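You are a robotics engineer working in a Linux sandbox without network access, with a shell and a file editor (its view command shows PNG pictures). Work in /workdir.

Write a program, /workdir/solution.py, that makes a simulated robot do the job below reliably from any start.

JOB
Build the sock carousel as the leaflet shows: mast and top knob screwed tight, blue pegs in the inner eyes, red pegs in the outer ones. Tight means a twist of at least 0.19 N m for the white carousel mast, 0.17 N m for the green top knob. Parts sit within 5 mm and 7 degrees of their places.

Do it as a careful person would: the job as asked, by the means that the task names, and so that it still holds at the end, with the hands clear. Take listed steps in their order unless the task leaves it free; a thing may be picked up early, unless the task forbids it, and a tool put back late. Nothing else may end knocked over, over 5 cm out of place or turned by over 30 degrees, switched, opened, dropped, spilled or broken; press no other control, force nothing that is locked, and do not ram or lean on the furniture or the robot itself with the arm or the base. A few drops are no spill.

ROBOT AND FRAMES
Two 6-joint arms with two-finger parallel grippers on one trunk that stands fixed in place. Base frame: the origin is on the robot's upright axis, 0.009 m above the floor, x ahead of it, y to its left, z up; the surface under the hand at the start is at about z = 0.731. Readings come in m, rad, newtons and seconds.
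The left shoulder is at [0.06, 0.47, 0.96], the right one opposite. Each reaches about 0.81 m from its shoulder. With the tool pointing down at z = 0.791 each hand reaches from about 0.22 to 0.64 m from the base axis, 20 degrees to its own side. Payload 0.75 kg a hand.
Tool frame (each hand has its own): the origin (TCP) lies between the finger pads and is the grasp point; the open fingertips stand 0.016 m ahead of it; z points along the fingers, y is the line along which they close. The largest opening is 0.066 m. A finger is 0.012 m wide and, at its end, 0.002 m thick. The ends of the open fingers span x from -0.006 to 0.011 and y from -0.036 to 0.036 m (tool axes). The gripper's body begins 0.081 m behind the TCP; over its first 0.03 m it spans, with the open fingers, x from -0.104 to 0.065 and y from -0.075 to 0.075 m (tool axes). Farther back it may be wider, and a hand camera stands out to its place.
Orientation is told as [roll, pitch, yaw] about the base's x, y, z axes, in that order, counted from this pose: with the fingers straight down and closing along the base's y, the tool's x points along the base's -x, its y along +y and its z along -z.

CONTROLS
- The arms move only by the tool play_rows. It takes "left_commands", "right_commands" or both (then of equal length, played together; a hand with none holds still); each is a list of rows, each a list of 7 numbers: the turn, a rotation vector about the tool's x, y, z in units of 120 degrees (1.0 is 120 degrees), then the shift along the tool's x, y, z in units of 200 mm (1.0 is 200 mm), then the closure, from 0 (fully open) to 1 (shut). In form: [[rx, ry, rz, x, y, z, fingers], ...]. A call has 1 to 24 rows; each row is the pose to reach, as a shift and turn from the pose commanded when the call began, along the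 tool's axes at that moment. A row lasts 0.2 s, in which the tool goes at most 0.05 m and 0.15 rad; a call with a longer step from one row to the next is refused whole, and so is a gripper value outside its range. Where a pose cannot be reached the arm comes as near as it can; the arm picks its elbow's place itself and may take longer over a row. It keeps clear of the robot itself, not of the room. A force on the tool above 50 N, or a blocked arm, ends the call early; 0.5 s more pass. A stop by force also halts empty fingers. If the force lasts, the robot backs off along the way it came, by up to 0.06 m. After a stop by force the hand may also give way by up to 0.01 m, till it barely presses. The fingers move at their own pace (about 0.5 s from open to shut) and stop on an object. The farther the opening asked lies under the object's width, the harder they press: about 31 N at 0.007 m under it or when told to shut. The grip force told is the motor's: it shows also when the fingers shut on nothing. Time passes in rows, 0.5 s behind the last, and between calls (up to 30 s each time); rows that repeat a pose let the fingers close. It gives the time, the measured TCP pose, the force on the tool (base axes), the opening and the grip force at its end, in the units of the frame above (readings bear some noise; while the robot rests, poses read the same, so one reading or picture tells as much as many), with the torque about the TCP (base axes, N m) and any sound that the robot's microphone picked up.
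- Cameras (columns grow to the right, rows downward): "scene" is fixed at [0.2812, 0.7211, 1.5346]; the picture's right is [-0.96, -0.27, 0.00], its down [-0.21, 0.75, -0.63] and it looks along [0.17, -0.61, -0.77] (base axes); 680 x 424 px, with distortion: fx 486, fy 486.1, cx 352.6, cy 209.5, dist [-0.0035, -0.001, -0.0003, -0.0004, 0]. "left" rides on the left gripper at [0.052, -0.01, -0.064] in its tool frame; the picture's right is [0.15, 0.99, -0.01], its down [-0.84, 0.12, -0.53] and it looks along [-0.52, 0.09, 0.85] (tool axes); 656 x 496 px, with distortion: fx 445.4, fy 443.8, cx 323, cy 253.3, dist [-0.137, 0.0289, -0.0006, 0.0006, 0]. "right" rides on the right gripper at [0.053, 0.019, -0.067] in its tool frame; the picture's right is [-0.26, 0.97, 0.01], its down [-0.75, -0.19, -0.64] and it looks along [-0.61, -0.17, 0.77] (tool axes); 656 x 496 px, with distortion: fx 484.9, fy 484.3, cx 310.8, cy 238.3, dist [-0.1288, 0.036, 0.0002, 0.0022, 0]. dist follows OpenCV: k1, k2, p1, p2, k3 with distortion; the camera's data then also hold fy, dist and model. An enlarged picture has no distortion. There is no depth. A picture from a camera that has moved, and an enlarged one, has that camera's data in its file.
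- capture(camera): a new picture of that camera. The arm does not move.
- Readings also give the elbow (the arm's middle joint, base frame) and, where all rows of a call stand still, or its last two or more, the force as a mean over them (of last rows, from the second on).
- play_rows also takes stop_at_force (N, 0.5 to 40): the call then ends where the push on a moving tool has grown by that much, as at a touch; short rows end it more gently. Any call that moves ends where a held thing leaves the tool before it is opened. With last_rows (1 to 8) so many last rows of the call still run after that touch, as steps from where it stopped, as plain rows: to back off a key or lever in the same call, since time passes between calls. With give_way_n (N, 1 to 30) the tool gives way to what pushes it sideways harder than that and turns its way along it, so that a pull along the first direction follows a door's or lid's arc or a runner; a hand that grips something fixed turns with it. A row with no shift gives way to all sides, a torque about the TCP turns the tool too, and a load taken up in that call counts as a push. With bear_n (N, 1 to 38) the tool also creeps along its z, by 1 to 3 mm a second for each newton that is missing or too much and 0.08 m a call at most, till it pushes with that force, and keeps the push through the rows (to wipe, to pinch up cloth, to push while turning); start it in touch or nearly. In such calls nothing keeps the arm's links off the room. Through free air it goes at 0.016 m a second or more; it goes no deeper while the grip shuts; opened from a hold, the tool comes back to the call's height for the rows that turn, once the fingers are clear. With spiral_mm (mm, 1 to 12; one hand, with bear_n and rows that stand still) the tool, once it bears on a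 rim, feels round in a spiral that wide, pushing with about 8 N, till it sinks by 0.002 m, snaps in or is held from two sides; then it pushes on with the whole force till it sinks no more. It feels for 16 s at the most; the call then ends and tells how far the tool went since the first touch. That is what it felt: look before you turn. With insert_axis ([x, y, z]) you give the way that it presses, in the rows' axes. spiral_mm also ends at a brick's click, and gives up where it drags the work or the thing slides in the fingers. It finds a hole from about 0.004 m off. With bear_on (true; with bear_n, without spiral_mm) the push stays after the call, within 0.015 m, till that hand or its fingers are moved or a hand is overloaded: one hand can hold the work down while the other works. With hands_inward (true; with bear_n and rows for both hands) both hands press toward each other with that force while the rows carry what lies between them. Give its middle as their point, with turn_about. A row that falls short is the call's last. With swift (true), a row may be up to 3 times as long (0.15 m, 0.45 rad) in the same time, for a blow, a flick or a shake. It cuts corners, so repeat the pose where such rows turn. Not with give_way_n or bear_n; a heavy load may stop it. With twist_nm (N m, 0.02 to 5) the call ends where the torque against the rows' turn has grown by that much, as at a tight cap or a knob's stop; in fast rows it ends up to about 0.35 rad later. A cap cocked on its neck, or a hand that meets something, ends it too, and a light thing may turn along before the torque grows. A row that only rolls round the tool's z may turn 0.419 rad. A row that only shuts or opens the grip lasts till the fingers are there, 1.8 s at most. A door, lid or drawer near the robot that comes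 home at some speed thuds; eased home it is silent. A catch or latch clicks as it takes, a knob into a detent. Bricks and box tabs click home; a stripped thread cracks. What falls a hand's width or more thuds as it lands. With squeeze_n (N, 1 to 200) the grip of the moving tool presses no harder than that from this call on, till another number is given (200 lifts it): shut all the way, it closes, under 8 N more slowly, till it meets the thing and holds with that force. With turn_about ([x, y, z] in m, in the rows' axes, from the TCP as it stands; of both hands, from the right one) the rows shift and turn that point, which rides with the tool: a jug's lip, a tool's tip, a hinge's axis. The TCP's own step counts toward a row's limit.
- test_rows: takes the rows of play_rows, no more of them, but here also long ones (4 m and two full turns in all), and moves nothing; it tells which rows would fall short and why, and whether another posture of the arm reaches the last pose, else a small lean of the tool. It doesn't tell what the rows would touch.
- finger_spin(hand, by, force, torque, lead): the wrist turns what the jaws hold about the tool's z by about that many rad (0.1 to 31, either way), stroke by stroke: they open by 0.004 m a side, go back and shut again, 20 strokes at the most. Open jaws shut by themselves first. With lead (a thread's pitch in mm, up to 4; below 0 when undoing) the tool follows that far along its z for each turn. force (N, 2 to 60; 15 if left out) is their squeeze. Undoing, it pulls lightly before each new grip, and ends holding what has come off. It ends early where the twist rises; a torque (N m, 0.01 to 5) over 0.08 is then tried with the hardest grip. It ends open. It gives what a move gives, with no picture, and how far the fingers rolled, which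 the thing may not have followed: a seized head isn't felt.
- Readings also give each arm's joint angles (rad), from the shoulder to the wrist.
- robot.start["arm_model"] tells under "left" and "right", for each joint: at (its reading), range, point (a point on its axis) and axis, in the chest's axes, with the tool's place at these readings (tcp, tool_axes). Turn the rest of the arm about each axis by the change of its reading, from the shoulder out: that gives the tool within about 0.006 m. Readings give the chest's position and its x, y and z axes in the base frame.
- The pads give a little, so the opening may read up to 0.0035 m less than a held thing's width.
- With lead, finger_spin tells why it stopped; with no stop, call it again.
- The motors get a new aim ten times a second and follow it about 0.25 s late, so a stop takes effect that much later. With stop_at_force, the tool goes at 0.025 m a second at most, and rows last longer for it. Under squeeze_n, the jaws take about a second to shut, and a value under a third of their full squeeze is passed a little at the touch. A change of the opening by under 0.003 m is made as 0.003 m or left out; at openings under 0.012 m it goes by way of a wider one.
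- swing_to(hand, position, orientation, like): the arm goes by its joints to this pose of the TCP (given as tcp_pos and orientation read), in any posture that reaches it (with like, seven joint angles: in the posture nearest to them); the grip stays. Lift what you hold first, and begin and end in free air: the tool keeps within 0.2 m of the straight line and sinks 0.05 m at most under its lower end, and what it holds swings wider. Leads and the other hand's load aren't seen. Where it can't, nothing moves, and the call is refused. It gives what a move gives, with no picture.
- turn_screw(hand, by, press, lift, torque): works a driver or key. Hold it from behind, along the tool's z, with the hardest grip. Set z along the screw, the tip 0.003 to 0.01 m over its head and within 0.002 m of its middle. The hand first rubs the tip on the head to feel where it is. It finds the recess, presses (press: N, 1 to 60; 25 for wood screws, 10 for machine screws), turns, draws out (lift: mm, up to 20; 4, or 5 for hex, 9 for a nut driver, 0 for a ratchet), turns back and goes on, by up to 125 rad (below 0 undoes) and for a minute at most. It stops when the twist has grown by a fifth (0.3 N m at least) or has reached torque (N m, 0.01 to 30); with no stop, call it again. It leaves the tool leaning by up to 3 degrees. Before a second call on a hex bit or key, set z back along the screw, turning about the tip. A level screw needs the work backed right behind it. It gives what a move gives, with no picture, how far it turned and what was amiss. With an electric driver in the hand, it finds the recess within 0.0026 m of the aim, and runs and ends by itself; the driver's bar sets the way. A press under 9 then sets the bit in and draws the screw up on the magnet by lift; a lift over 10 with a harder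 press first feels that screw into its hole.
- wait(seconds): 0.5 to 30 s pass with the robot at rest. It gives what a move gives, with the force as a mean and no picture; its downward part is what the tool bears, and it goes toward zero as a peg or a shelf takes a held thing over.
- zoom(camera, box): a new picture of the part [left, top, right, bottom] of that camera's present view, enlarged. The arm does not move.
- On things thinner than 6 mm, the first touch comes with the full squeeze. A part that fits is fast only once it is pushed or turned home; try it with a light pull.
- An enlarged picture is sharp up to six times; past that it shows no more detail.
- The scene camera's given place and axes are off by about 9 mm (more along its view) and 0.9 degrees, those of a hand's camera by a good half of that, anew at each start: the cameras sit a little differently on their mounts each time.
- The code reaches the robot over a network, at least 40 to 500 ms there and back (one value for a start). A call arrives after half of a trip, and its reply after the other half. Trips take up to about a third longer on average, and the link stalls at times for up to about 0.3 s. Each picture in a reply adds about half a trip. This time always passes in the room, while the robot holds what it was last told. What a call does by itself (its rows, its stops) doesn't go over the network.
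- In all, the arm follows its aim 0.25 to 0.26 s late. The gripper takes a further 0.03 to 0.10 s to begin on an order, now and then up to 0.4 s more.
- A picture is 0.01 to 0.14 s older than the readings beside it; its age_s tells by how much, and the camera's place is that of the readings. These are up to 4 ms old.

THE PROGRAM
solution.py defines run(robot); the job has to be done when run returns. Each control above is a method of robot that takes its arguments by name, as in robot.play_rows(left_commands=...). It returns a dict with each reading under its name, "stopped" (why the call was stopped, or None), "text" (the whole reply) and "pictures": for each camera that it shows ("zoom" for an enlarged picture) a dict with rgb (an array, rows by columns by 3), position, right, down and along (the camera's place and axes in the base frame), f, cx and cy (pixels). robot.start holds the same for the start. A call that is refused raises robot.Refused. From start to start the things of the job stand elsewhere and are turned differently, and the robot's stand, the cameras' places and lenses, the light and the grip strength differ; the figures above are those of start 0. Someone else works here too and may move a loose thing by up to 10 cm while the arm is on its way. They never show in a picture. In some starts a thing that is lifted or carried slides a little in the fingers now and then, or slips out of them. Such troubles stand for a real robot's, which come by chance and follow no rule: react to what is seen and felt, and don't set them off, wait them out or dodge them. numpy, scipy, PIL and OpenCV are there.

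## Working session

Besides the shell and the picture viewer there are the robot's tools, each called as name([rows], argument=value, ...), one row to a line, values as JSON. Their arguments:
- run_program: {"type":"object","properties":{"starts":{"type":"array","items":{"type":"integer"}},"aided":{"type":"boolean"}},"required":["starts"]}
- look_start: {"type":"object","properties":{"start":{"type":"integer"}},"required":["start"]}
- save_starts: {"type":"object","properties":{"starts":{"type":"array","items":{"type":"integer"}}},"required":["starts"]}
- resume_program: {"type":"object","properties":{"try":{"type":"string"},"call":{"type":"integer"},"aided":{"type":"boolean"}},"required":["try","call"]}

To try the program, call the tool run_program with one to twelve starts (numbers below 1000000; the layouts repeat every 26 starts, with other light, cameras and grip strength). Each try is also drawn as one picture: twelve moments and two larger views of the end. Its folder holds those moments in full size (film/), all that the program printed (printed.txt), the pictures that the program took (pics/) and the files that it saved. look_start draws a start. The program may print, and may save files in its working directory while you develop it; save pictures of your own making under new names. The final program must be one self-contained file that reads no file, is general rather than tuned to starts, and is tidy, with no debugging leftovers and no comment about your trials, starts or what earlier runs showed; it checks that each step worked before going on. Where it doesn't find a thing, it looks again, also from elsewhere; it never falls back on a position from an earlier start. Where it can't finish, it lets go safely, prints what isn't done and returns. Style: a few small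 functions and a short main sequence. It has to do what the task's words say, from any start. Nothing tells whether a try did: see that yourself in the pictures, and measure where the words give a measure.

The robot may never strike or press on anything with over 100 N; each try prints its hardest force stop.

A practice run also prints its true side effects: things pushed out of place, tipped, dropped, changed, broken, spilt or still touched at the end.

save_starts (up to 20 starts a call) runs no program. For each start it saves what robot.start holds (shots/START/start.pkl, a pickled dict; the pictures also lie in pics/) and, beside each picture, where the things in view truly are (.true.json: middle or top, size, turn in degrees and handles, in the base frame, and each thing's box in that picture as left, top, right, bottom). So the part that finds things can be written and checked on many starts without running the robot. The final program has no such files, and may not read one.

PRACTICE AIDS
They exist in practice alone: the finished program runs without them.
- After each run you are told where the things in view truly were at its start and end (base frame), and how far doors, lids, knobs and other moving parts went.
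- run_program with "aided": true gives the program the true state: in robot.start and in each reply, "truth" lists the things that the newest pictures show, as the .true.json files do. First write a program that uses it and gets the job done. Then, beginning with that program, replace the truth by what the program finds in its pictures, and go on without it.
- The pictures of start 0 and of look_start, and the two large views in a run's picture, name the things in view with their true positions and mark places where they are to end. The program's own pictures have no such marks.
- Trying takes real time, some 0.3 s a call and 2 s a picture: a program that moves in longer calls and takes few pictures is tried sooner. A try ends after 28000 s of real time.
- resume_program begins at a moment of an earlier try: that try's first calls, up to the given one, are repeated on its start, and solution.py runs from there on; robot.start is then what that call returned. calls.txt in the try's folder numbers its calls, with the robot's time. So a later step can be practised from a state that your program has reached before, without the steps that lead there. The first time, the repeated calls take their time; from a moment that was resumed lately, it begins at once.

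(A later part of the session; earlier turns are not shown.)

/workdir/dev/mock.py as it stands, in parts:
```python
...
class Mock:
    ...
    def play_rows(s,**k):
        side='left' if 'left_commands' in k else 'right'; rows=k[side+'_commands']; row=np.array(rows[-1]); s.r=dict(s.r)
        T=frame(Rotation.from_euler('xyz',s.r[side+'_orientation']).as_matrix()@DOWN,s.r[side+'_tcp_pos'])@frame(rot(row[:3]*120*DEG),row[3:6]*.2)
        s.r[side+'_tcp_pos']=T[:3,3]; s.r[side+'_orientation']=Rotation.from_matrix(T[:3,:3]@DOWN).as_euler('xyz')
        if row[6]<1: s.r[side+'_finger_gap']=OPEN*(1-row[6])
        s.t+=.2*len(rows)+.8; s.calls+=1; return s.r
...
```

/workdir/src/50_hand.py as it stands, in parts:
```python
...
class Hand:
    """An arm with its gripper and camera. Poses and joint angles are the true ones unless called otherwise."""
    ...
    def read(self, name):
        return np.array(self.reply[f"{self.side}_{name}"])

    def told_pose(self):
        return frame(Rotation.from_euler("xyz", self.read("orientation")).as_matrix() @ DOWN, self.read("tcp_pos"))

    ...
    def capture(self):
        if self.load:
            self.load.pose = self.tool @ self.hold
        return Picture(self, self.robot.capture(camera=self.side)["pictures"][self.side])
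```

```bash
cd /workdir && cat dev/lib.py dev/mock.py dev/tracer.py dev/findtest.py tools/dev.sh tools/ed.py tools/mont.py
```

```text
import glob,pickle,os,sys,time
for f in sorted(glob.glob('/workdir/src/*.py')): exec(compile(open(f).read(),f,'exec'))
np.set_printoptions(precision=2,suppress=True,linewidth=200)
Hand.__getstate__=lambda s:{k:({a:b for a,b in v.items() if a!='pictures'} if k=='reply' else v) for k,v in s.__dict__.items() if k!='robot'}
def draw(p,bodies,k=1):
    im=cv2.resize(p.rgb[...,::-1],None,fx=k,fy=k,interpolation=cv2.INTER_CUBIC)
    for b in list(bodies):
        ch,bo=outline(b,p,list(bodies)+p.covers)
        for u,f in zip(p.project(b.to_world(b.shape.edges[ch,0])),bo): cv2.circle(im,tuple(np.round(((u+.5)*k-.5)*16).astype(int).tolist()),14,(255,0,255) if f else (255,255,0),-1,cv2.LINE_AA,4)
    return im
def start_key(robot): return '%08x'%(int(robot.start['pictures']['left']['f']*1000+robot.start['pictures']['right']['cx']*7919e1)%2**32)
def dev_hands(robot):
    "calibrated, parked hands + truth list (cached per start)"
    H=[Hand(robot,s) for s in('left','right')]; fn='/workdir/cache/%s.pkl'%start_key(robot)
    for h in H: h.travel(h.goal-.25*np.eye(6)[1]); h.travel(PARKED*MIRROR[h.side]); h.anchor()
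    if not os.path.exists(fn):
        pics=[]; tr=list(robot.start.get('truth',[]))
        for h in H:
            for q in SURVEY:
                h.travel(q*MIRROR[h.side]); r=robot.capture(camera=h.side); pics.append(Picture(h,r['pictures'][h.side]))
                for t in r.get('truth',[]):
                    if 'centre' in t and not any(o['name']==t['name'] and norm(np.subtract(o['centre'],t['centre']))<.02 for o in tr if 'centre' in o): tr.append(t)
            h.travel(PARKED*MIRROR[h.side])
        spots=calibrate(H,pics); pickle.dump((H,pics,spots,tr),open(fn,'wb'))
    H0,pics,spots,tr=pickle.load(open(fn,'rb'))
    for h,g in zip(H,H0): h.offsets,h.mount=g.offsets,g.mount; h.travel(PARKED*MIRROR[h.side]); h.anchor()
    for p in pics: p.hand=H[p.hand.side=='right']; p.place()
    return H,pics,spots,[t for t in tr if 'centre' in t]
KINDS={'weighted carousel foot':(FOOT,'green',23),'green square hub':(HUB,'green',14),'black thrust collar':(COLLAR,'black',4.5),'green top knob':(KNOB,'green',11.4),'red swivel peg':(PEG,'red',35.7),'blue swivel peg':(PEG,'blue',35.7),'white carousel mast':(MAST,'white',96.5),'white carousel arm':(ARM,'white',14)}
def true_scale(tr): return [t for t in tr if 'foot' in t['name']][0]['size'][0]/.15
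def true_body(t,scale):
    S,c,z=KINDS[t['name']]; b=Body(S,c,frame(rot(t['yaw']*DEG*Z)),scale); b.pose=shift(t['centre']-b.point((S.low+S.high)[0]/2/MM,0,z))@b.pose; return b
def checkpoint(robot,name,state):
    r=robot.wait(seconds=.5); pickle.dump(state,open('/workdir/ckpt/%s.pkl'%ck_key(r),'wb')); print('CKPT',name,'t',r['t'])
def ck_key(r): return '%.1f_%d'%(r['t'],round(1000*np.sum(np.abs(r['left_joint angles'])+np.abs(r['right_joint angles']))))
def restore(robot):
    fs=glob.glob('/workdir/ckpt/%.1f_*.pkl'%robot.start['t']); k=int(ck_key(robot.start).split('_')[1])
    return pickle.load(open(min(fs,key=lambda f:abs(int(f[:-4].split('_')[-1])-k)),'rb'))
def _shape_reduce(s):
    n=[k for k in('FOOT','MAST','COLLAR','HUB','ARM','KNOB','PEG','PEG_TRAY','ARM_TRAY','LEAFLET','TRUNK') if globals()[k] is s]
    return (_shape,(n[0],)) if n else (Shape,s.lofts)
def _shape(n): return globals()[n]
Shape.__reduce__=_shape_reduce
def say(h,tag=''):
    t=h.reply['text']; extra=[l for l in t.split('\n') if not l.startswith(('left','right','chest','t:'))]
    print(tag,'t',h.reply['t'],'p',h.tool[:3,3]*1000,'F',h.read('force'),'T',h.read('ft_torque'),'gap %.1f'%(h.gap*1000),h.read('grip_force'),h.reply['stopped'],' '.join(extra)[:400])
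def tell(robot,h,*names):
    for t in robot.capture(camera=h.side)['truth']:
        if any(n in t['name'] for n in names): print('   truth',t['name'][-6:],t['centre'],t['yaw'],t['tilt'])
def snap(name,ps,bodies=()):
    sys.path.insert(0,'/workdir/tools'); from mont import mont
    mont(name+'.png',[draw(p,bodies) for p in ps],min(len(ps),3),420)

def load(s):
    H,P,spots,tr=pickle.load(open(f'/workdir/cache/s{s}','rb'))
    for p in P: p.place()
    return H,P,spots,[t for t in tr if 'centre' in t]

def closest(P,c): return sorted((p for p in P if p.shows(c)),key=lambda p:norm(p.camera[:3,3]-c))[:8]
def why(b,h,poses,gap,ign=()):
    "what limits a series of poses"
    q=inverse(h.side,poses); c,r=hand_balls(h,q,gap,False); o='jr %s'%joint_room(q)
    for x in b.bodies(h.load,*ign):
        d=x.distance(c.reshape(-1,3)).reshape(c.shape[:-1])-r
        if d.min()<.002: o+=' %s:%.1f@%s'%(sname(x),d.min()*1000,tuple(map(int,np.unravel_index(d.argmin(),d.shape))))
    return o+' floor %.1f'%((c[...,2]-r-b.height).min()*1000)
def sname(x): return ([k for k in('FOOT','MAST','COLLAR','HUB','ARM','KNOB','PEG','PEG_TRAY','ARM_TRAY','LEAFLET','TRUNK') if globals()[k] is x.shape]+['?'])[0]
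"kinematic mock: python dev/mock.py STARTS"
import sys; sys.path[:0]=['/workdir/dev']
import warnings; warnings.simplefilter("ignore")
import lib; from lib import *
class Mock:
    class Refused(Exception): pass
    def __init__(s,n):
        s.start=pickle.load(open(f'/workdir/shots/{n}/start.pkl','rb')); s.r={k:v for k,v in s.start.items() if k!='pictures'}; s.r['stopped']=None; s.t=0; s.calls=0; s.pics=0
    def play_rows(s,**k):
        side='left' if 'left_commands' in k else 'right'; rows=k[side+'_commands']; row=np.array(rows[-1]); s.r=dict(s.r)
        T=frame(Rotation.from_euler('xyz',s.r[side+'_orientation']).as_matrix()@DOWN,s.r[side+'_tcp_pos'])@frame(rot(row[:3]*120*DEG),row[3:6]*.2)
        s.r[side+'_tcp_pos']=T[:3,3]; s.r[side+'_orientation']=Rotation.from_matrix(T[:3,:3]@DOWN).as_euler('xyz')
        if row[6]<1: s.r[side+'_finger_gap']=OPEN*(1-row[6])
        s.t+=.2*len(rows)+.8; s.calls+=1; return s.r
    def swing_to(s,**k): s.t+=1; s.calls+=1; return s.r
    def capture(s,camera): s.pics+=1; return dict(pictures=s.start['pictures'])
Hand.command=lambda s,q,step:forward(s.side,q-s.offsets)
def shut(h,w,squeeze=0): h.grip(0); h.robot.r[h.side+'_finger_gap']=w
lib.shut_on=shut; lib.locate=lambda *a:None; lib.locate_carousel=lambda b,p,pic:p.at(p.pose); lib.pull_tight=lambda h:True; lib.take_stock=lambda b:None
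_rd=lib.run_down
def rd(h):
    _rd(h); rd.n+=1; return rd.n%7!=0
rd.n=0; lib.run_down=rd
def insp(b,p): print('[look %d]'%len(list(look_around(b,b.nearest_hand(p.core),p.core,5))),end=' '); p.share=1
lib.inspect=insp
def radii(b): return '(%.0f %.0f)'%tuple(1000*norm((b.foot.point()-SHOULDER[s])[:2]) for s in SHOULDER)
def bearings(b):
    known,trays,T=pickle.load(open(f'/workdir/cache/k{N}','rb')); survey(b); b.fixtures+=known[:3]; b.built=[known[3]]; b.loose=known[4:]; b.table=T; b.height=known[3].point()[2]; print(N,radii(b),end=' '); MESS(b)
def MESS(b): pass
lib.get_bearings=bearings
_pw=lib.plan_with_spin
def pw(b,st):
    a,m=_pw(b,st)
    if st.shape is MAST: print(radii(b),end=' ')
    if m.cost<np.inf: g=inv(m.pose)@m.body.pose; print('%s%s:%s%.0f/%.1f'%('SPIN%.0f '%(a/DEG) if a else '',st.name.split()[1][0] if st.shape is not PEG else st.name[0],m.hand.side[0].upper(),np.arctan2(-g[0,2],-g[2,2])/DEG,m.cost),end=' ',flush=True)
    return a,m
lib.plan_with_spin=pw
def main(n):
    global N; N=n
    R=Mock(N); t0=time.time(); run(R); print('| sim %.0f calls %d pics %d cpu %.0f'%(R.t,R.calls,R.pics,time.time()-t0))
if __name__=='__main__':
    for n in sys.argv[1:]: main(n)
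"development wrapper: logs to log.txt, overlays to fits/, checkpoints to ck/ ; resume via RESUME file lookup by time"
import os,sys,time,pickle,glob,traceback
SRC=os.environ.get('SRC')
import lib; from lib import *
F=open('log.txt','w'); os.makedirs('fits',exist_ok=True); os.makedirs('ck',exist_ok=True)
class S: n=0; t=0; truth=[]; bench=None; depth=0; t0=time.time()
def log(*a): print('%4d %6.1f'%(S.n,S.t),' '*S.depth+' '.join(map(str,a)),file=F,flush=True)
class Proxy:
    def __init__(s,r): s._r=r; s.start=r.start; s.Refused=r.Refused
    def __getattr__(s,k):
        def f(**kw):
            S.n+=1
            try: r=getattr(s._r,k)(**kw)
            except s.Refused as e: log('REFUSED',k,str(e)[:300]); raise
            S.t=r.get('t',S.t)
            if k=='capture': S.truth=[t for t in r.get('truth',[]) if 'centre' in t]
            else:
                ex=' '.join(l for l in r['text'].split('\n') if not l.startswith(('left','right','chest','t:','stops so far')))
                if r['stopped'] or 'heard' in ex or ex.strip(): log('NOTE',k,ex[:200] or r['stopped'])
            return r
        return f
def mm(v): return '('+' '.join('%.1f'%x for x in np.ravel(v)*1000)+')'
def dg(v): return '<'+' '.join('%.1f'%x for x in np.ravel(v)/DEG)+'>'
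def wrapf(name,pre=None,post=None):
    f=getattr(lib,name)
    def g(*a,**k):
        x=pre(*a,**k) if pre else ''
        if x is not None: log(name,x)
        S.depth+=1
        try: r=f(*a,**k)
        except Failed as e:
            if not hasattr(e,'seen'): e.seen=1; log('FAILED in',name,e)
            raise
        finally: S.depth-=1
        if post: log(name,'->',post(r,*a,**k))
        return r
    setattr(lib,name,g)
def terr(b):
    o=[true_body(t,b.scale) for t in S.truth if t['name'] in KINDS and KINDS[t['name']][:2]==(b.shape,b.colour)]
    if not o: return ''
    z=[v[2] for v in KINDS.values() if v[0] is b.shape][0]; x=(b.shape.low+b.shape.high)[0]/2/MM
    return 'err'+mm(min((b.point(x,0,z)-t.point(x,0,z) for t in o),key=norm))
_fit=lib.fit
def fit2(bodies,pics,others=(),*a,_f=None,**k):
    p0=bodies[0].pose.copy(); c0=bodies[0].core; m=(_f or _fit)(bodies,pics,others,*a,**k); b=bodies[0]
    if len(pics)<=3 and sname(b)!='?' and S.n>70:
        log('fit',sname(b)+('x%d'%len(bodies) if len(bodies)>1 else '')+('/%dp'%len(pics) if len(pics)>1 else ''),'%.2f'%getattr(m,'share',m),mm(b.core-c0),dg(rotvec(b.pose@inv(p0))),terr(b))
        for i,p in enumerate(pics):
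            if not hasattr(p,'marks'): p.marks={}; p.fn='fits/%04d_%d.jpg'%(S.n,i)
            p.marks[b.shape,len(bodies)>1]=np.vstack([p.project(x.to_world(x.shape.edges[outline(x,p,[*bodies,*others,*p.covers])[0][::2],0])) for x in bodies])
            im=p.rgb[...,::-1].copy()
            for (_,many),us in p.marks.items():
                for u in us: cv2.circle(im,tuple(np.round(u*16).astype(int).tolist()),12,(255,255,0) if many else (255,0,255),-1,cv2.LINE_AA,4)
            cv2.imwrite(p.fn,im)
    return m
lib.fit=fit2
_best=lib.best_fit
def best2(*a):
    lib.fit=_fit
    try: return fit2(*a,_f=_best)
    finally: lib.fit=fit2
lib.best_fit=best2
def mv(m):
    if m.cost==np.inf: return 'none'
    return '%s cost %.1f at %s tilt %.0f q%s'%(m.hand.side,m.cost,mm(m.pose[:3,3]),angle_between(m.pose[:3,2],-Z)/DEG,inverse(m.hand.side,m.pose))
def hs(h): return 'F%s T%s gap %.1f'%(h.read('force'),h.read('ft_torque'),h.gap*1000)
def stock(b): return 'foot %s scale %.3f '%(mm(b.foot.point()),b.foot.scale)+' '.join('%s%s/%.0f/%.2f'%(sname(x),mm(x.core),angle_between(x.axis,Z)/DEG,x.share) for x in b.loose)
wrapf('approach',lambda b,m:sname(m.body)+' '+mv(m),lambda r,b,m:hs(m.hand))
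wrapf('shut_on',lambda *a:None,lambda r,h,w,*a:'w %.1f '%(w*1000)+hs(h))
wrapf('line_up',lambda b,m,st,n:mv(m)+' nudge'+mm(n),lambda r,b,m,st,n:'off'+mm((m.hand.tool@m.hand.hold-r@m.hand.hold)[:3,3]))
wrapf('lower',lambda *a:None,lambda r,h,g:'left %.1f off%s %s '%(r*1000,mm((h.tool@h.hold-g@h.hold)[:3,3]),dg(rotvec(h.tool@inv(g))))+hs(h))
wrapf('has_entered',lambda *a:None,lambda r,*a:str(r))
wrapf('run_down',lambda *a:None,lambda r,h:'%s roll %.2f '%(r,h.joints[5])+hs(h))
wrapf('pull_tight',lambda *a:None,lambda r,h:'%s roll %.2f '%(r,h.joints[5])+hs(h))
wrapf('best_stand',lambda *a:None,lambda r,b:'%s -> %s gain %.2f'%(mm(b.foot.point()),mm(r[0]),r[1]))
wrapf('inspect',lambda b,p:sname(p)+mm(p.core),lambda r,b,p:mm(p.core)+str(p.axis)+terr(p))
for n in('get_bearings','take_stock'): wrapf(n,None,lambda r,b:stock(b))
for n in('put_back','free_hands','spin_carousel','screw_tight','put_on','hand_over'):
    if hasattr(lib,n): wrapf(n)
_settle=Hand.settle
def settle2(h,pose,tolerance=MM,point=0*Z):
    e=[]; f=h.follow; err=lambda:apply(h.tool,point)-apply(pose,point); e.append(err())
    def g(*a,**k): r=f(*a,**k); e.append(err()); SET.append((h.side,a[0][-1],h.trim.copy(),h.joints,inverse(h.side,h.aim)+h.offsets)); return r
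    SET.append((h.side,None,None,h.joints,inverse(h.side,h.aim)+h.offsets))
    h.follow=g
    try: ok=_settle(h,pose,tolerance,point)
    finally: del h.follow
    if len(e)>4: log('settle %.1f'%(tolerance*1000),' '.join('%.1f'%(norm(x)*1000) for x in e),mm(e[-1]))
    return ok
SET=[]; Hand.settle=settle2
Bench.__getstate__=lambda s:{k:v for k,v in s.__dict__.items() if k!='errors'}
def ck(b,*a,**k):
    pickle.dump(b,open('ck/%.1f.pkl'%S.t,'wb')); return 'CKPT '+(a[-1].name if a and isinstance(a[-1],Step) else '')+' real %.0f'%(time.time()-S.t0)
wrapf('advance',ck)
_survey=lib.survey
def survey2(b):
    P=_survey(b)
    if b.built: pickle.dump((b,P),open('survey%04d.pkl'%S.n,'wb'))
    return P
lib.survey=survey2
class Stop(Exception): pass
def run(robot,resume=None,upto=None,stop=99):
    _f=lib.free_hands; S.fails=0
    def fh(*a,**k):
        S.fails+=1
        if S.fails>=stop: raise Stop
        return _f(*a,**k)
    lib.free_hands=fh
    R=Proxy(robot); S.t=robot.start['t']
    if upto:
        _d=lib.is_done; lib.is_done=lambda b,st:_d(b,st) or [s.name for s in STEPS].index(st.name)>=upto
    try:
        if S.t>0:
            b=pickle.load(open(min(glob.glob('/workdir/%s/ck/*'%resume),key=lambda f:abs(float(f.split('/')[-1][:-4])-S.t)),'rb')); b.errors=(Failed,robot.Refused)
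            rep=dict(robot.start) if 'left_orientation' in robot.start else b.hands[0].reply
            for h in b.hands: h.robot=R; h.reply=rep
            lib.Bench=lambda r:b; lib.get_bearings=lambda b:None; lib.raise_hands=lambda b:None
        lib.run(R)
    except Stop: pass
    except Exception: log(traceback.format_exc()); print(traceback.format_exc()[-600:])
    pickle.dump(SET,open('settle.pkl','wb'))
    log('END real %.0f'%(time.time()-S.t0))
import sys; sys.path[:0]=['/workdir/dev','/workdir/tools']
from lib import *
for s in map(int,sys.argv[1:]):
    H,P,spots,tr=load(s); t0=time.time()
    lf=find_leaflet(spots)
    for h in H: white_balance(h,P,lf[0])
    m=Body(FOOT,'green',np.eye(4)); foot=m.at(next(guesses(m,P,np.arange(.72,.81,VOXEL),CELLS[...,0]>0,lf))[0]); fit([foot],P,reach=12*MM,slack=(0,0,0,.02,.02,.02,.1)); f=fit([foot],P,slack=(0,0,0,.02,.02,.02,.1)).share
    ft=[t for t in tr if 'foot' in t['name']][0]; off=foot.point(0,0,23)-ft['centre']; z=foot.point()[2]
    v=plan_view(P,z+.004); T=find_table(v,foot); trays=[find_tray(v,(T>.009)&(sg*(CELLS[...,1]-foot.point()[1])>.08),S,foot) for sg,S in((1,ARM_TRAY),(-1,PEG_TRAY))]
    o='%d foot %.2f scale %.3f %.0fs'%(s,f,foot.scale/true_scale(tr),time.time()-t0)
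    known=lf+trays+[foot]
    for name,n in (('green square hub',1),('green top knob',1),('black thrust collar',1),('white carousel mast',1),('white carousel arm',4),('blue swivel peg',4),('red swivel peg',4)):
        S,c,zz=KINDS[name]; t0=time.time(); o+=' |'+name[-4:]
        B=find(Body(S,c,np.eye(4),foot.scale),n,P,z+np.arange(0,.15,VOXEL),T>0,known); dt=time.time()-t0; known+=B
        for b in B:
            c0=b.point((S.low+S.high)[0]/2/MM,0,zz)-off
            d=min([norm(c0-t['centre']) for t in tr if t['name']==name] or [-.001])
            o+=' %d/%.0f/%d'%(fit([b],closest(P,b.core),known).share*100,d*1000,angle_between(b.axis,Z)/DEG)
        o+=' %.0fs'%dt
    print(o); pickle.dump((known,trays,T),open(f'cache/k{s}','wb'))
# tools/dev.sh "args of tracer.run"
cat > /workdir/solution.py <<EOF
import sys; sys.path[:0]=['/workdir/dev','/workdir/tools']
def run(robot):
    import tracer; tracer.run(robot,$1)
EOF
import re
def sub(f,a,b):
    f='/workdir/'+f if '/' in f else [g for g in __import__('glob').glob('/workdir/src/*.py') if f in g][0]
    s=open(f).read(); assert s.count(a)==1,(f,a,s.count(a)); open(f,'w').write(s.replace(a,b))
def fn(name,text):
    "replace the top-level def of that name in src"
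    for f in sorted(__import__('glob').glob('/workdir/src/*.py')):
        s=open(f).read(); m=re.search(r'^def %s\(.*?(?=^\S|\Z)'%name,s,re.S|re.M)
        if m:
            open(f,'w').write(s[:m.start()]+(text.strip('\n')+'\n\n\n' if text.strip() else '')+s[m.end():]); return
    raise KeyError(name)
import sys, cv2, numpy as np
def mont(out, files, cols=2, w=None):
    ims=[cv2.imread(f) if isinstance(f,str) else f for f in files]
    if w: ims=[cv2.resize(i,(w,int(i.shape[0]*w/i.shape[1])),interpolation=cv2.INTER_AREA) for i in ims]
    H=max(i.shape[0] for i in ims); W=max(i.shape[1] for i in ims)
    rows=(len(ims)+cols-1)//cols
    M=np.zeros((rows*H,cols*W,3),np.uint8)
    for k,i in enumerate(ims):
        M[k//cols*H:k//cols*H+i.shape[0],k%cols*W:k%cols*W+i.shape[1]]=i
        if isinstance(files[k],str):
            p=files[k].split('/')
            cv2.putText(M,(p[-3][:12]+' ' if len(p)>2 else '')+p[-1][:-4],(k%cols*W+3,k//cols*H+12),0,0.42,(0,255,255),1)
    cv2.imwrite(out,M)
if __name__=='__main__':
    mont(sys.argv[1],sys.argv[4:],int(sys.argv[2]),int(sys.argv[3]) or None)
```

```bash
cd /workdir && sed -n '/CKPT green knob/,$p' runs/026_start12/log.txt | cut -c1-200; ls runs/026_start12/fits | tail -20
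```

```text
 559  951.7 advance CKPT green knob real 1251
 559  951.7  approach KNOB left cost 0.5 at (574.5 236.5 772.9) tilt 25 q[-0.53  0.8   1.39  0.49  0.69 -1.14]
 563  966.1   fit KNOB 0.92 (-0.0 0.7 1.0) <0.5 -0.3 -0.2> 
 565  967.8   fit KNOB 0.90 (-0.4 0.0 -0.1) <0.1 -0.0 -0.2> 
 567  970.2  approach -> F[-9.9  6.1  4.1] T[0.09 0.18 0.15] gap 41.0
 568  971.1  shut_on -> w 29.0 F[-13.2   7.9   3.9] T[-0.29 -0.14 -0.07] gap 29.0
 570  973.5  fit KNOB 0.93 (-0.5 1.0 0.2) <-0.3 1.2 -0.0> 
 570  973.5  put_on 
 573  983.7   line_up left cost 0.0 at (344.2 -49.7 995.5) tilt 26 q[-1.07  0.54  1.07 -0.01  1.07  0.02] nudge(0.0 0.0 0.0)
 574  983.7    fit KNOB 0.91 (-0.0 0.1 0.1) <0.1 0.4 -0.5> 
 574  983.7    fit FOOTx8 0.58 (-0.2 0.6 0.5) <-0.0 0.0 0.1> err(-4.1 1.4 2.7)
 574  983.7    fit HUB 1.00 (0.3 -0.4 -0.3) <0.0 0.0 -0.1> err(-2.9 0.0 0.3)
 578  989.0    fit KNOB 0.94 (0.1 -0.2 -0.0) <-2.7 -1.7 -0.4> 
 578  989.0    fit FOOTx8 0.55 (0.6 -1.1 -0.6) <0.0 0.0 0.1> err(-3.5 0.3 2.1)
 578  989.0    fit HUB 0.93 (0.1 -0.2 0.0) <-0.1 0.0 -0.3> err(-2.4 0.2 -0.0)
 580  993.0   line_up -> off(-0.0 -0.0 6.0)
 582  995.1   lower -> left 2.7 off(0.6 0.4 2.8) <-0.4 -0.3 0.2> F[-3.1  5.9 -0.4] T[-0.28 -0.04  0.01] gap 29.0
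 583  995.1    fit KNOB 0.95 (-0.0 0.0 -0.1) <0.7 0.5 0.1> 
 583  995.1    fit FOOTx8 0.53 (0.9 -0.6 -0.8) <-0.0 0.0 0.2> err(-2.6 -0.3 1.3)
 583  995.1    fit HUB 0.96 (-0.6 0.4 0.6) <-0.1 0.0 -0.4> err(-3.2 0.1 -0.2)
 583  995.1   has_entered -> True
 587 1001.2   fit FOOTx8 0.66 (-1.0 0.9 1.0) <0.0 0.0 -0.1> err(-3.6 0.6 2.3)
 587 1001.2   fit HUB 0.96 (0.4 -0.3 -0.1) <-0.1 0.0 -0.3> err(-3.3 0.2 0.1)
 587 1001.2   fit KNOB 0.94 (0.1 1.2 3.5) <-1.3 -0.3 0.2> 
 587 1001.2 advance CKPT green knob real 1326
 587 1001.2  screw_tight 
 587 1001.2   best_stand -> (346.4 -52.4 749.3) -> (351.0 -60.0 747.4) gain 0.31
 587 1001.2   approach KNOB right cost 0.0 at (346.4 -52.4 995.1) tilt 0 q[ 0.97  0.55  0.99  0.    1.6  -2.7 ]
 593 1020.5    fit FOOTx9 0.57 (0.6 0.7 -1.9) <0.0 -0.0 -0.5> err(-3.0 1.2 0.4)
 593 1020.5    fit KNOB 0.69 (-1.2 0.6 0.9) <0.1 0.0 -0.0> 
 595 1025.2    fit FOOTx9 0.53 (0.0 0.2 -0.4) <-0.0 -0.0 -0.0> err(-3.0 1.4 0.0)
 595 1025.2    fit KNOB 0.60 (-1.5 1.4 1.0) <-0.0 0.0 -0.0> 
 596 1029.7   approach -> F[11.  17.3  4.5] T[-0.17  0.22 -0.01] gap 40.8
 601 1033.6   fit FOOTx9 0.53 (-0.2 -0.5 -0.5) <-0.0 -0.0 -0.1> err(-3.2 1.0 -0.5)
 601 1033.6   fit KNOB 0.52 (-0.9 1.5 1.6) <0.0 0.0 -0.0> 
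 604 1039.7   shut_on -> w 29.0 F[-2.7 -2.3 -0.4] T[ 0.17 -0.28  0.02] gap 29.2
 607 1050.2   run_down -> True roll 2.70 F[-1.6 -2.   5.4] T[-0.04 -0.31  0.04] gap 29.2
 612 1056.6   fit FOOTx9 0.51 (-0.4 0.4 -0.0) <-0.0 -0.0 0.0> err(-3.6 1.4 -0.5)
 612 1056.6   fit KNOB 0.50 (-1.3 1.3 1.0) <0.0 0.0 -0.0> 
 616 1063.7   shut_on -> w 29.0 F[-1.8 -2.5  0.3] T[ 0.23 -0.41  0.04] gap 29.2
 619 1074.2   run_down -> True roll 2.69 F[2.8 5.5 9.9] T[ 0.01 -0.21  0.02] gap 29.2
 624 1080.6   fit FOOTx9 0.54 (0.1 0.1 -0.3) <-0.0 -0.0 0.2> err(-3.5 1.5 -0.8)
 624 1080.6   fit KNOB 0.55 (-1.4 1.0 1.0) <0.1 0.0 -0.0> 
 627 1087.0   shut_on -> w 29.0 F[3.2 6.4 1.3] T[-0.2   0.28 -0.02] gap 28.8
 630 1097.9   run_down -> True roll 2.70 F[ 7.9 10.6 13.8] T[0.04 0.11 0.05] gap 28.8
 635 1104.3   fit FOOTx9 0.52 (-0.4 -0.1 0.0) <-0.0 -0.0 0.2> err(-2.9 1.3 -0.7)
 635 1104.3   fit KNOB 0.45 (-1.3 1.2 0.9) <-0.0 -0.0 -0.0> 
 635 1104.3   FAILED in screw_tight the carousel is not where it was
 635 1104.3 END real 1491
0529_0.jpg
0534_0.jpg
0538_0.jpg
0542_0.jpg
0548_0.jpg
0559_0.jpg
0559_1.jpg
0563_0.jpg
0565_0.jpg
0570_0.jpg
0574_0.jpg
0578_0.jpg
0583_0.jpg
0587_0.jpg
0593_0.jpg
0595_0.jpg
0601_0.jpg
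0612_0.jpg
0624_0.jpg
0635_0.jpg
```

```bash
cd /workdir && python tools/mont.py view/a.png 2 656 runs/026_start12/fits/0583_0.jpg runs/026_start12/fits/0593_0.jpg runs/026_start12/fits/0601_0.jpg runs/026_start12/fits/0635_0.jpg
```

```text
(no output)
```

View /workdir/view/a.png

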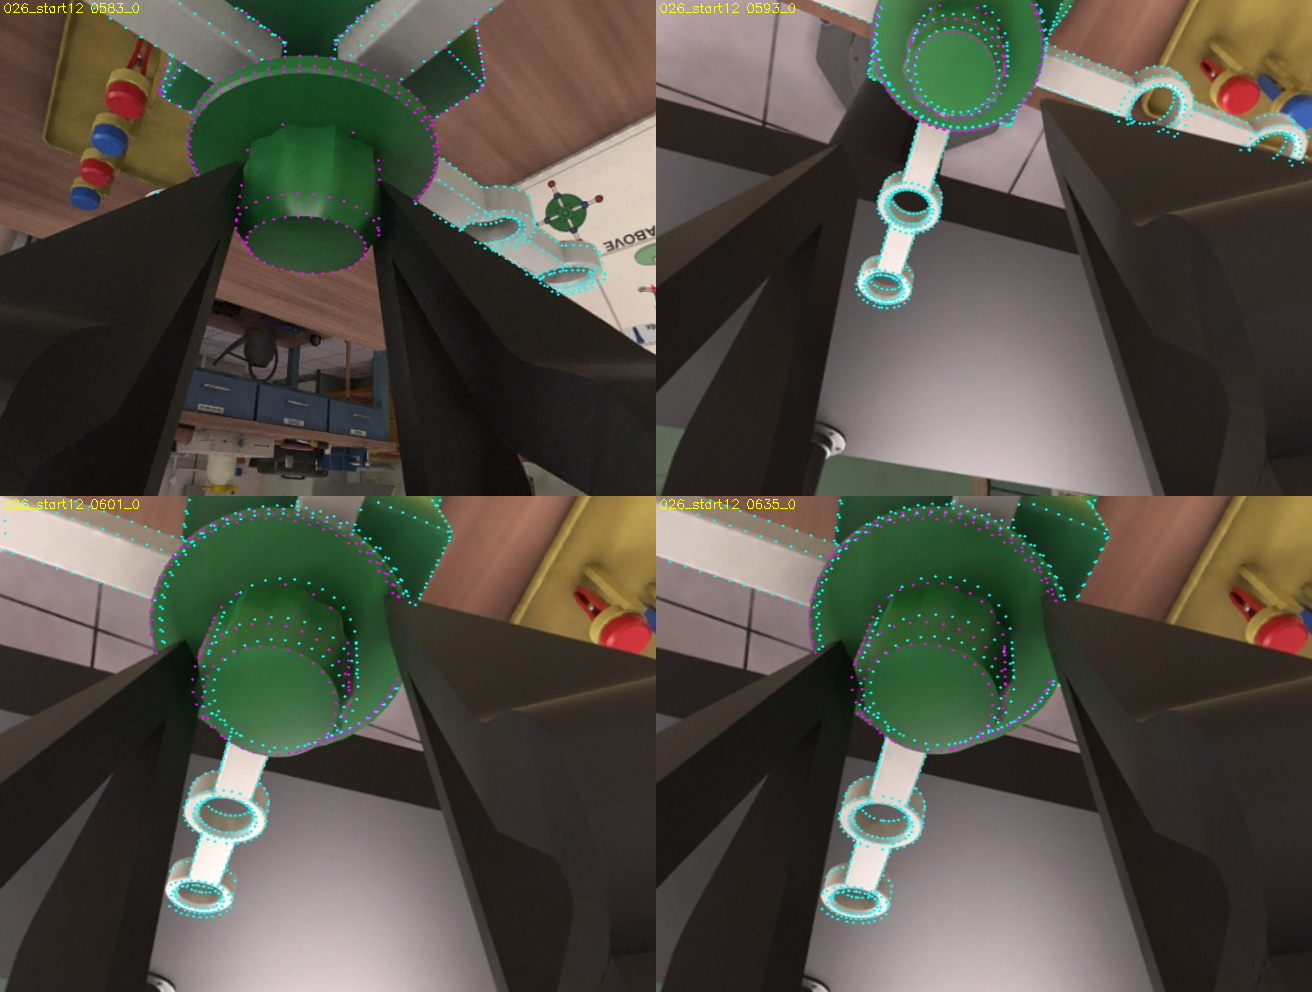

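```bash
cd /workdir && ls runs/026_start12 && tail -c 2500 runs/026_start12/printed.txt; ls runs/026_start12/pics | tail -5; tail -3 runs/026_start12/calls.txt | cut -c1-300
```

```text
calls.txt
ck
film
film.png
fits
log.txt
pics
printed.txt
settle.pkl
solution.py
Setback: the carousel is not where it was
663_right.png
675_right.json
675_right.png
686_right.json
686_right.png
633 1103.6 s play_rows
634 1104.3 s swing_to
635 1104.4 s capture
```

```bash
cd /workdir && sed -n '/CKPT black collar/,/CKPT green knob/p' runs/026_start12/log.txt | cut -c1-170 | awk '/has_entered/{c=4} c-->0 || /CKPT/ || /spin/'
```

```text
 284  477.2 advance CKPT black collar real 627
 319  536.0   has_entered -> True
 323  540.0   fit FOOTx2 0.96 (0.2 -0.2 0.3) <-0.0 0.0 -0.6> err(-3.1 0.3 2.5)
 323  540.0   fit MAST 0.94 (-0.4 0.0 -0.2) <-0.1 0.4 0.1> err(-3.3 0.4 0.7)
 323  540.0   fit COLLAR 0.90 (-0.1 0.7 0.1) <-2.3 -0.3 0.0> err(-3.5 1.2 0.7)
 323  540.0 advance CKPT green hub real 704
 375  630.3   has_entered -> True
 388  655.5   fit FOOTx3/2p 0.88 (1.2 -0.7 0.8) <-0.0 0.0 -0.1> err(-2.6 0.5 0.1)
 388  655.5   fit MAST/2p 0.99 (-0.1 0.1 0.3) <-0.1 -0.0 0.0> err(-2.6 0.7 -1.1)
 388  655.5   fit HUB/2p 0.97 (1.2 -0.0 0.4) <-0.6 -0.5 -0.2> err(-2.6 1.1 -2.4)
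 388  655.5 advance CKPT white arms real 873
 425  714.5   has_entered -> True
 429  718.6   fit FOOTx4 1.00 (-0.3 0.2 0.0) <-0.0 0.0 -0.3> err(-2.9 0.3 2.1)
 429  718.6   fit HUB 0.99 (-0.0 0.0 0.0) <-0.1 0.2 -0.1> err(-2.9 0.3 0.0)
 429  718.6   fit ARM 0.87 (-1.0 0.6 0.1) <1.3 1.4 -0.2> err(-3.8 1.3 0.5)
 429  718.6 advance CKPT white arms real 948
 457  765.6   has_entered -> True
 468  781.8   fit FOOTx5/2p 0.93 (-0.9 -0.1 0.1) <-0.0 0.0 -0.1> err(-4.1 0.1 2.4)
 468  781.8   fit HUB/2p 0.98 (0.2 -0.0 0.1) <-0.2 0.2 -0.3> err(-3.9 0.1 0.4)
 468  781.8   fit ARM/2p 0.83 (-0.4 0.6 0.1) <-0.9 -1.3 -0.3> err(-2.9 0.7 0.8)
 468  781.8 advance CKPT white arms real 1025
 468  781.8  spin_carousel 
 516  874.3   has_entered -> True
 520  879.8   fit FOOTx6 0.61 (-0.3 -0.0 -0.8) <0.0 -0.0 -3.1> err(-3.1 0.3 2.1)
 520  879.8   fit HUB 0.93 (-0.3 0.5 0.4) <-0.0 0.0 -0.7> err(-2.4 0.8 0.4)
 520  879.8   fit ARM 0.88 (-5.0 0.2 -0.7) <1.4 -0.7 -4.0> err(-3.1 0.2 0.8)
 520  879.8 advance CKPT white arms real 1158
 548  932.4   has_entered -> True
 559  951.7   fit FOOTx7/2p 0.74 (-0.3 -0.3 0.2) <-0.0 0.0 -0.2> err(-4.0 0.8 2.2)
 559  951.7   fit HUB/2p 0.95 (-0.1 0.7 0.4) <-0.0 0.0 -0.1> err(-3.1 0.5 0.5)
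 559  951.7   fit ARM/2p 0.86 (0.3 0.8 0.1) <-1.8 -0.2 -0.3> err(-2.8 1.1 0.5)
 559  951.7 advance CKPT green knob real 1251
```

```bash
cd /workdir && grep -l "left the tool\|leaves the tool\|thud" runs/*/log.txt; for r in $(grep -l "left the tool\|leaves the tool\|thud" runs/*/log.txt); do echo == $r; grep -B5 -A2 "left the tool\|leaves the tool\|thud" $r | cut -c1-260; done
```

```text
runs/022_start1/log.txt
runs/026_start1/log.txt
== runs/022_start1/log.txt
 106  186.4  approach MAST right cost 0.0 at (467.2 -456.4 896.1) tilt 10 q[ 0.04  0.19  1.91 -0.01  0.88  0.05]
 110  196.9   fit MAST 1.00 (0.4 0.4 -0.2) <-0.0 0.1 -0.4> err(1.0 1.9 -1.8)
 112  198.5   fit MAST 1.00 (0.2 -0.2 -0.1) <-0.1 -0.2 -0.0> err(1.1 1.8 -1.9)
 120  205.3  approach -> F[-2.6  0.3 -6.4] T[-0.12 -0.3  -0.01] gap 48.8
 121  206.8  shut_on -> w 36.7 F[ 4.8  1.  -0.7] T[-0.04 -0.2   0.02] gap 35.8
 122  208.8  NOTE play_rows stopped in row 5 (right hand): the held thing left the tool; the commanded pose is now the measured one stopped in row 5 (right hand): the held thing left the tool; the commanded pose is now the measured one
 123  208.8  FAILED in advance the part slipped out of the fingers
 123  208.8 END real 303
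== runs/026_start1/log.txt
 101  182.6  approach MAST right cost 0.0 at (467.3 -456.3 891.1) tilt 10 q[ 0.04  0.19  1.92 -0.01  0.86  0.04]
 105  191.0   fit MAST 1.00 (0.5 0.3 -0.6) <-0.1 0.4 -0.2> err(1.6 2.1 -1.9)
 107  192.9   fit MAST 1.00 (0.5 0.1 -0.2) <-0.1 -0.3 -0.2> err(1.9 2.2 -2.0)
 108  194.5  approach -> F[1.9 0.  5.1] T[ 0.09  0.26 -0.06] gap 48.8
 109  195.5  shut_on -> w 36.7 F[3.5 0.2 4.6] T[0.01 0.3  0.08] gap 35.6
 110  197.8  NOTE play_rows stopped in row 6 (right hand): the held thing left the tool; the commanded pose is now the measured one
 110  197.8  FAILED in advance the part slipped out of the fingers
 110  197.8 END real 329
```

```bash
cd /workdir && for r in runs/02*_start1/log.txt; do echo == $r; grep -A9 "approach MAST" $r | head -12 | cut -c1-200; done; ls runs/026_start1/film runs/026_start1/fits
```

```text
== runs/021_start1/log.txt
== runs/022_start1/log.txt
 106  186.4  approach MAST right cost 0.0 at (467.2 -456.4 896.1) tilt 10 q[ 0.04  0.19  1.91 -0.01  0.88  0.05]
 110  196.9   fit MAST 1.00 (0.4 0.4 -0.2) <-0.0 0.1 -0.4> err(1.0 1.9 -1.8)
 112  198.5   fit MAST 1.00 (0.2 -0.2 -0.1) <-0.1 -0.2 -0.0> err(1.1 1.8 -1.9)
 120  205.3  approach -> F[-2.6  0.3 -6.4] T[-0.12 -0.3  -0.01] gap 48.8
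 121  206.8  shut_on -> w 36.7 F[ 4.8  1.  -0.7] T[-0.04 -0.2   0.02] gap 35.8
 122  208.8  NOTE play_rows stopped in row 5 (right hand): the held thing left the tool; the commanded pose is now the measured one stopped in row 5 (right hand): the held thing left the tool; the com
 123  208.8  FAILED in advance the part slipped out of the fingers
 123  208.8 END real 303
== runs/023_start1/log.txt
 103  183.8  approach MAST right cost 0.0 at (467.9 -456.1 890.5) tilt 10 q[ 0.04  0.2   1.92 -0.01  0.86  0.04]
 106  190.1   fit MAST 1.00 (0.4 -0.3 -0.0) <0.0 0.2 -0.6> err(1.8 1.5 -1.8)
 108  191.7   fit MAST 0.99 (0.6 -0.1 0.1) <-0.1 -0.3 -0.3> err(2.2 1.5 -1.8)
 111  194.4   settle 1.2 2.6 1.4 1.5 0.4 (0.2 -0.3 0.2)
 114  197.1  approach -> F[ 2.1  1.2 -6.8] T[-0.09 -0.14  0.03] gap 48.8
 115  198.1  shut_on -> w 36.7 F[ 9.   0.5 -0.3] T[-0.07  0.3   0.  ] gap 35.6
 117  200.4 Traceback (most recent call last):
  File "/workdir/dev/tracer.py", line 111, in run
    lib.run(R)
    ~~~~~~~^^^
== runs/024_start1/log.txt
 104  185.2  approach MAST right cost 0.0 at (467.5 -456.3 890.6) tilt 10 q[ 0.04  0.2   1.92 -0.01  0.85  0.04]
 108  194.3   fit MAST 0.99 (-0.2 -0.0 -0.0) <0.0 0.3 -0.6> err(1.1 1.6 -1.9)
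 110  196.1   fit MAST 0.99 (0.6 0.1 -0.2) <0.1 -0.3 -0.0> err(1.5 1.7 -2.1)
 113  199.3  approach -> F[2.4 0.5 4.3] T[0.  0.3 0. ] gap 48.8
 114  200.3  shut_on -> w 36.7 F[3.1 0.  5.3] T[ 0.03  0.27 -0.05] gap 35.6
 116  202.6  fit MAST 1.00 (0.3 0.0 -0.0) <0.0 -0.3 -0.1> err(1.3 1.9 -1.9)
 116  202.6  put_on 
 118  207.6   line_up right cost 0.0 at (333.5 -62.8 929.4) tilt 9 q[ 0.97  0.4   1.47  0.02  1.11 -0.1 ] nudge(0.0 0.0 0.0)
 119  207.6    fit MAST 0.93 (-0.2 -0.0 -0.0) <-0.1 0.1 -0.1> err(1.1 1.0 -1.5)
 127  222.4    fit MAST 0.93 (0.1 0.0 -0.1) <0.0 -0.0 -0.1> err(1.2 1.0 -1.5)
--
 158  261.7   approach MAST right cost 0.0 at (333.0 -63.3 934.4) tilt 0 q[ 0.98  0.5   1.27  0.    1.37 -2.7 ]
== runs/026_start1/log.txt
 101  182.6  approach MAST right cost 0.0 at (467.3 -456.3 891.1) tilt 10 q[ 0.04  0.19  1.92 -0.01  0.86  0.04]
 105  191.0   fit MAST 1.00 (0.5 0.3 -0.6) <-0.1 0.4 -0.2> err(1.6 2.1 -1.9)
 107  192.9   fit MAST 1.00 (0.5 0.1 -0.2) <-0.1 -0.3 -0.2> err(1.9 2.2 -2.0)
 108  194.5  approach -> F[1.9 0.  5.1] T[ 0.09  0.26 -0.06] gap 48.8
 109  195.5  shut_on -> w 36.7 F[3.5 0.2 4.6] T[0.01 0.3  0.08] gap 35.6
 110  197.8  NOTE play_rows stopped in row 6 (right hand): the held thing left the tool; the commanded pose is now the measured one
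 110  197.8  FAILED in advance the part slipped out of the fingers
 110  197.8 END real 329
runs/026_start1/film:
00_0s.png
01_13s.png
02_28s.png
03_44s.png
04_58s.png
05_74s.png
06_83s.png
07_98s.png
08_113s.png
09_159s.png
10_177s.png
11_198s.png

runs/026_start1/fits:
0083_0.jpg
0085_0.jpg
0101_0.jpg
0105_0.jpg
0107_0.jpg
```

```bash
cd /workdir && python tools/mont.py view/a.png 2 656 runs/026_start1/fits/0105_0.jpg runs/026_start1/film/11_198s.png && ls runs/026_start1/pics | head -40 | tr '\n' ' '
```

```text
000_left.json 000_left.png 000_right.json 000_right.png 000_scene.json 000_scene.png 009_left.json 009_left.png 012_left.json 012_left.png 016_left.json 016_left.png 020_left.json 020_left.png 023_left.json 023_left.png 027_left.json 027_left.png 030_left.json 030_left.png 034_left.json 034_left.png 038_left.json 038_left.png 041_left.json 041_left.png 045_left.json 045_left.png 048_left.json 048_left.png 056_right.json 056_right.png 059_right.json 059_right.png 063_right.json 063_right.png 067_right.json 067_right.png 070_right.json 070_right.png 
```

View /workdir/view/a.png

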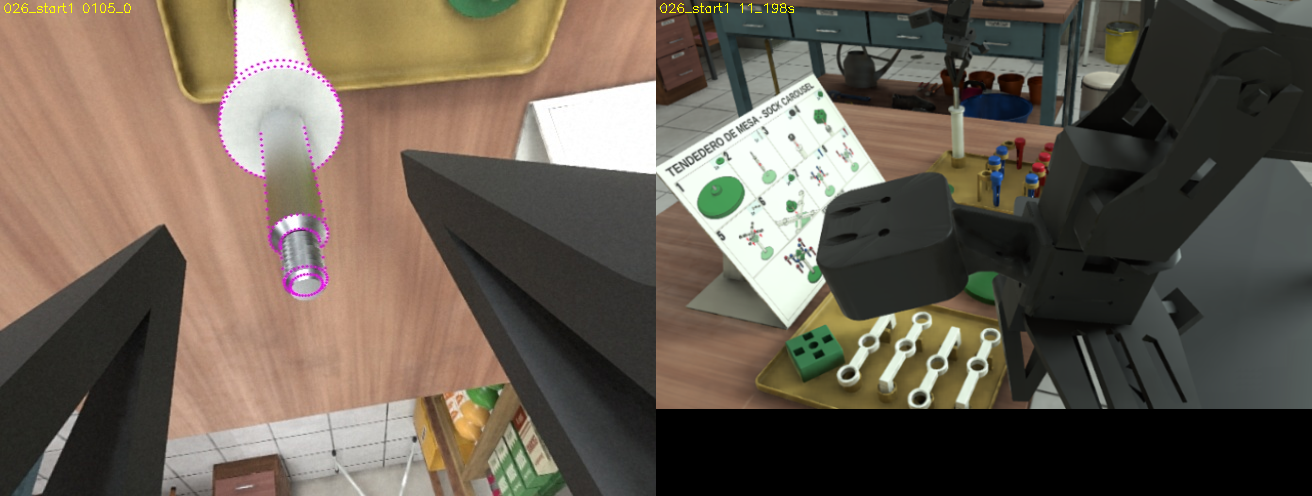

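```bash
cd /workdir && cat > solution.py <<'EOF'
import sys; sys.path[:0]=['/workdir/dev','/workdir/tools']
from lib import *
def run(robot):
    h=Hand.__new__(Hand); h.side='right'; h.reply=dict(robot.start)
    up=h.told_pose()[:3,:3].T@Z
    for k in range(18):
        r=robot.play_rows(right_commands=[[0,0,0,*(up*.004/.2),1]]); h.reply.update(r)
        tr=[t for t in robot.capture(camera='scene')['truth']+robot.capture(camera='right')['truth'] if 'mast' in t['name']]
        print(k,'%.1f'%(h.read('tcp_pos')[2]*1000),h.read('force'),'%.1f'%(h.gap*1000),h.read('grip_force'),r['stopped'],tr and (tr[0]['centre'],tr[0]['tilt']))
EOF
```

```text
(no output)
```

resume_program(try="026_start1", call=109, aided=true)

```text
start 1: the program ran to its end; ended at 213 s after 54 calls; force stops 0; side effects: sc mast is still touched; picture: runs/027_start1/film.png
truly, at the start (base frame, m): weighted carousel foot middle [0.369, -0.124, 0.762], turned 76.0 degrees; black thrust collar middle [0.557, 0.052, 0.746], turned 157.0 degrees; green square hub middle [0.585, 0.169, 0.756], turned -139.0 degrees; white carousel arm middle [0.346, 0.183, 0.76], turned -103.0 degrees; blue swivel peg middle [0.287, -0.273, 0.784], turned 68.0 degrees; red swivel peg middle [0.25, -0.424, 0.784], turned 60.0 degrees; white carousel arm middle [0.403, 0.186, 0.756], turned 75.0 degrees; blue swivel peg middle [0.357, -0.397, 0.784], turned -118.0 degrees; red swivel peg middle [0.32, -0.455, 0.78], turned -53.0 degrees; white carousel arm middle [0.452, 0.159, 0.76], turned -103.0 degrees; blue swivel peg middle [0.37, -0.347, 0.784], turned 88.0 degrees; red swivel peg middle [0.275, -0.324, 0.784], turned -166.0 degrees; white carousel arm middle [0.508, 0.157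, 0.757], turned 76.0 degrees; blue swivel peg middle [0.359, -0.282, 0.78], turned -143.0 degrees; red swivel peg middle [0.263, -0.374, 0.784], turned 81.0 degrees; white carousel mast middle [0.465, -0.458, 0.846], turned -69.0 degrees
truly, at the end (base frame, m): weighted carousel foot middle [0.327, -0.057, 0.762], turned 78.0 degrees; black thrust collar middle [0.557, 0.052, 0.746], turned 157.0 degrees; green square hub middle [0.585, 0.169, 0.756], turned -139.0 degrees; white carousel arm middle [0.346, 0.183, 0.76], turned -103.0 degrees; blue swivel peg middle [0.285, -0.273, 0.784], turned 68.0 degrees; red swivel peg middle [0.247, -0.423, 0.784], turned 60.0 degrees; white carousel arm middle [0.403, 0.186, 0.756], turned 75.0 degrees; blue swivel peg middle [0.354, -0.397, 0.784], turned -118.0 degrees; red swivel peg middle [0.316, -0.454, 0.78], turned -53.0 degrees; white carousel arm middle [0.452, 0.159, 0.76], turned -103.0 degrees; blue swivel peg middle [0.367, -0.347, 0.784], turned 88.0 degrees; red swivel peg middle [0.272, -0.323, 0.784], turned -166.0 degrees; white carousel arm middle [0.508, 0.157, 0.757], turned 76.0 degrees; blue swivel peg middle [0.357, -0.282, 0.78], turned -143.0 degrees; red swivel peg middle [0.26, -0.373, 0.784], turned 81.0 degrees; white carousel mast middle [0.465, -0.458, 0.878], turned -67.0 degrees
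0 891.0 [ 0.6 -0.2  0.6] 35.6 31.5 None ([0.465, -0.457, 0.846], 0)
1 891.1 [ 1.   0.7 -3.8] 35.6 30.7 None ([0.463, -0.457, 0.846], 1)
2 891.3 [ 1.9 -0.2 -6.1] 35.6 31.4 None ([0.461, -0.457, 0.846], 1)
3 892.2 [ 1.7  0.8 -9. ] 35.6 31.4 None ([0.459, -0.457, 0.847], 1)
4 895.6 [  0.9   0.3 -10.1] 35.6 31.3 None ([0.459, -0.457, 0.85], 1)
5 899.6 [  0.6  -0.2 -10. ] 35.6 31.3 None ([0.459, -0.458, 0.854], 1)
6 904.5 [ 1.   1.7 -9.4] 36.8 0.5 None ([0.459, -0.458, 0.851], 2)
7 908.2 [ 1.2  0.7 -9.1] 35.6 30.7 None ([0.459, -0.458, 0.854], 2)
8 912.3 [ 0.8  0.1 -8.8] 36.2 1.2 None ([0.458, -0.458, 0.858], 1)
9 916.2 [ 0.4  1.6 -8.8] 11.6 31.1 None ([0.463, -0.458, 0.848], 2)
10 918.8 [ 0.5  0.8 -8.6] 11.6 30.5 None ([0.463, -0.458, 0.85], 2)
11 923.8 [ 0.3  0.  -9.2] 11.6 31.4 None ([0.464, -0.458, 0.856], 2)
12 928.0 [  0.1  -0.2 -10. ] 11.6 31.1 None ([0.465, -0.458, 0.86], 2)
13 931.5 [ 1.4  0.7 -9. ] 11.6 31.4 None ([0.465, -0.458, 0.864], 2)
14 935.6 [ 0.5 -0.3 -9.6] 11.6 30.4 None ([0.464, -0.458, 0.868], 2)
15 939.7 [ 0.9 -0.3 -9.6] 11.6 31.5 None ([0.464, -0.458, 0.872], 2)
16 943.2 [ 0.9  0.3 -9.2] 11.6 30.4 None ([0.465, -0.458, 0.876], 2)
17 946.6 [ 0.9 -0.5 -9.6] 11.6 30.9 None ([0.465, -0.458, 0.878], 2)
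```

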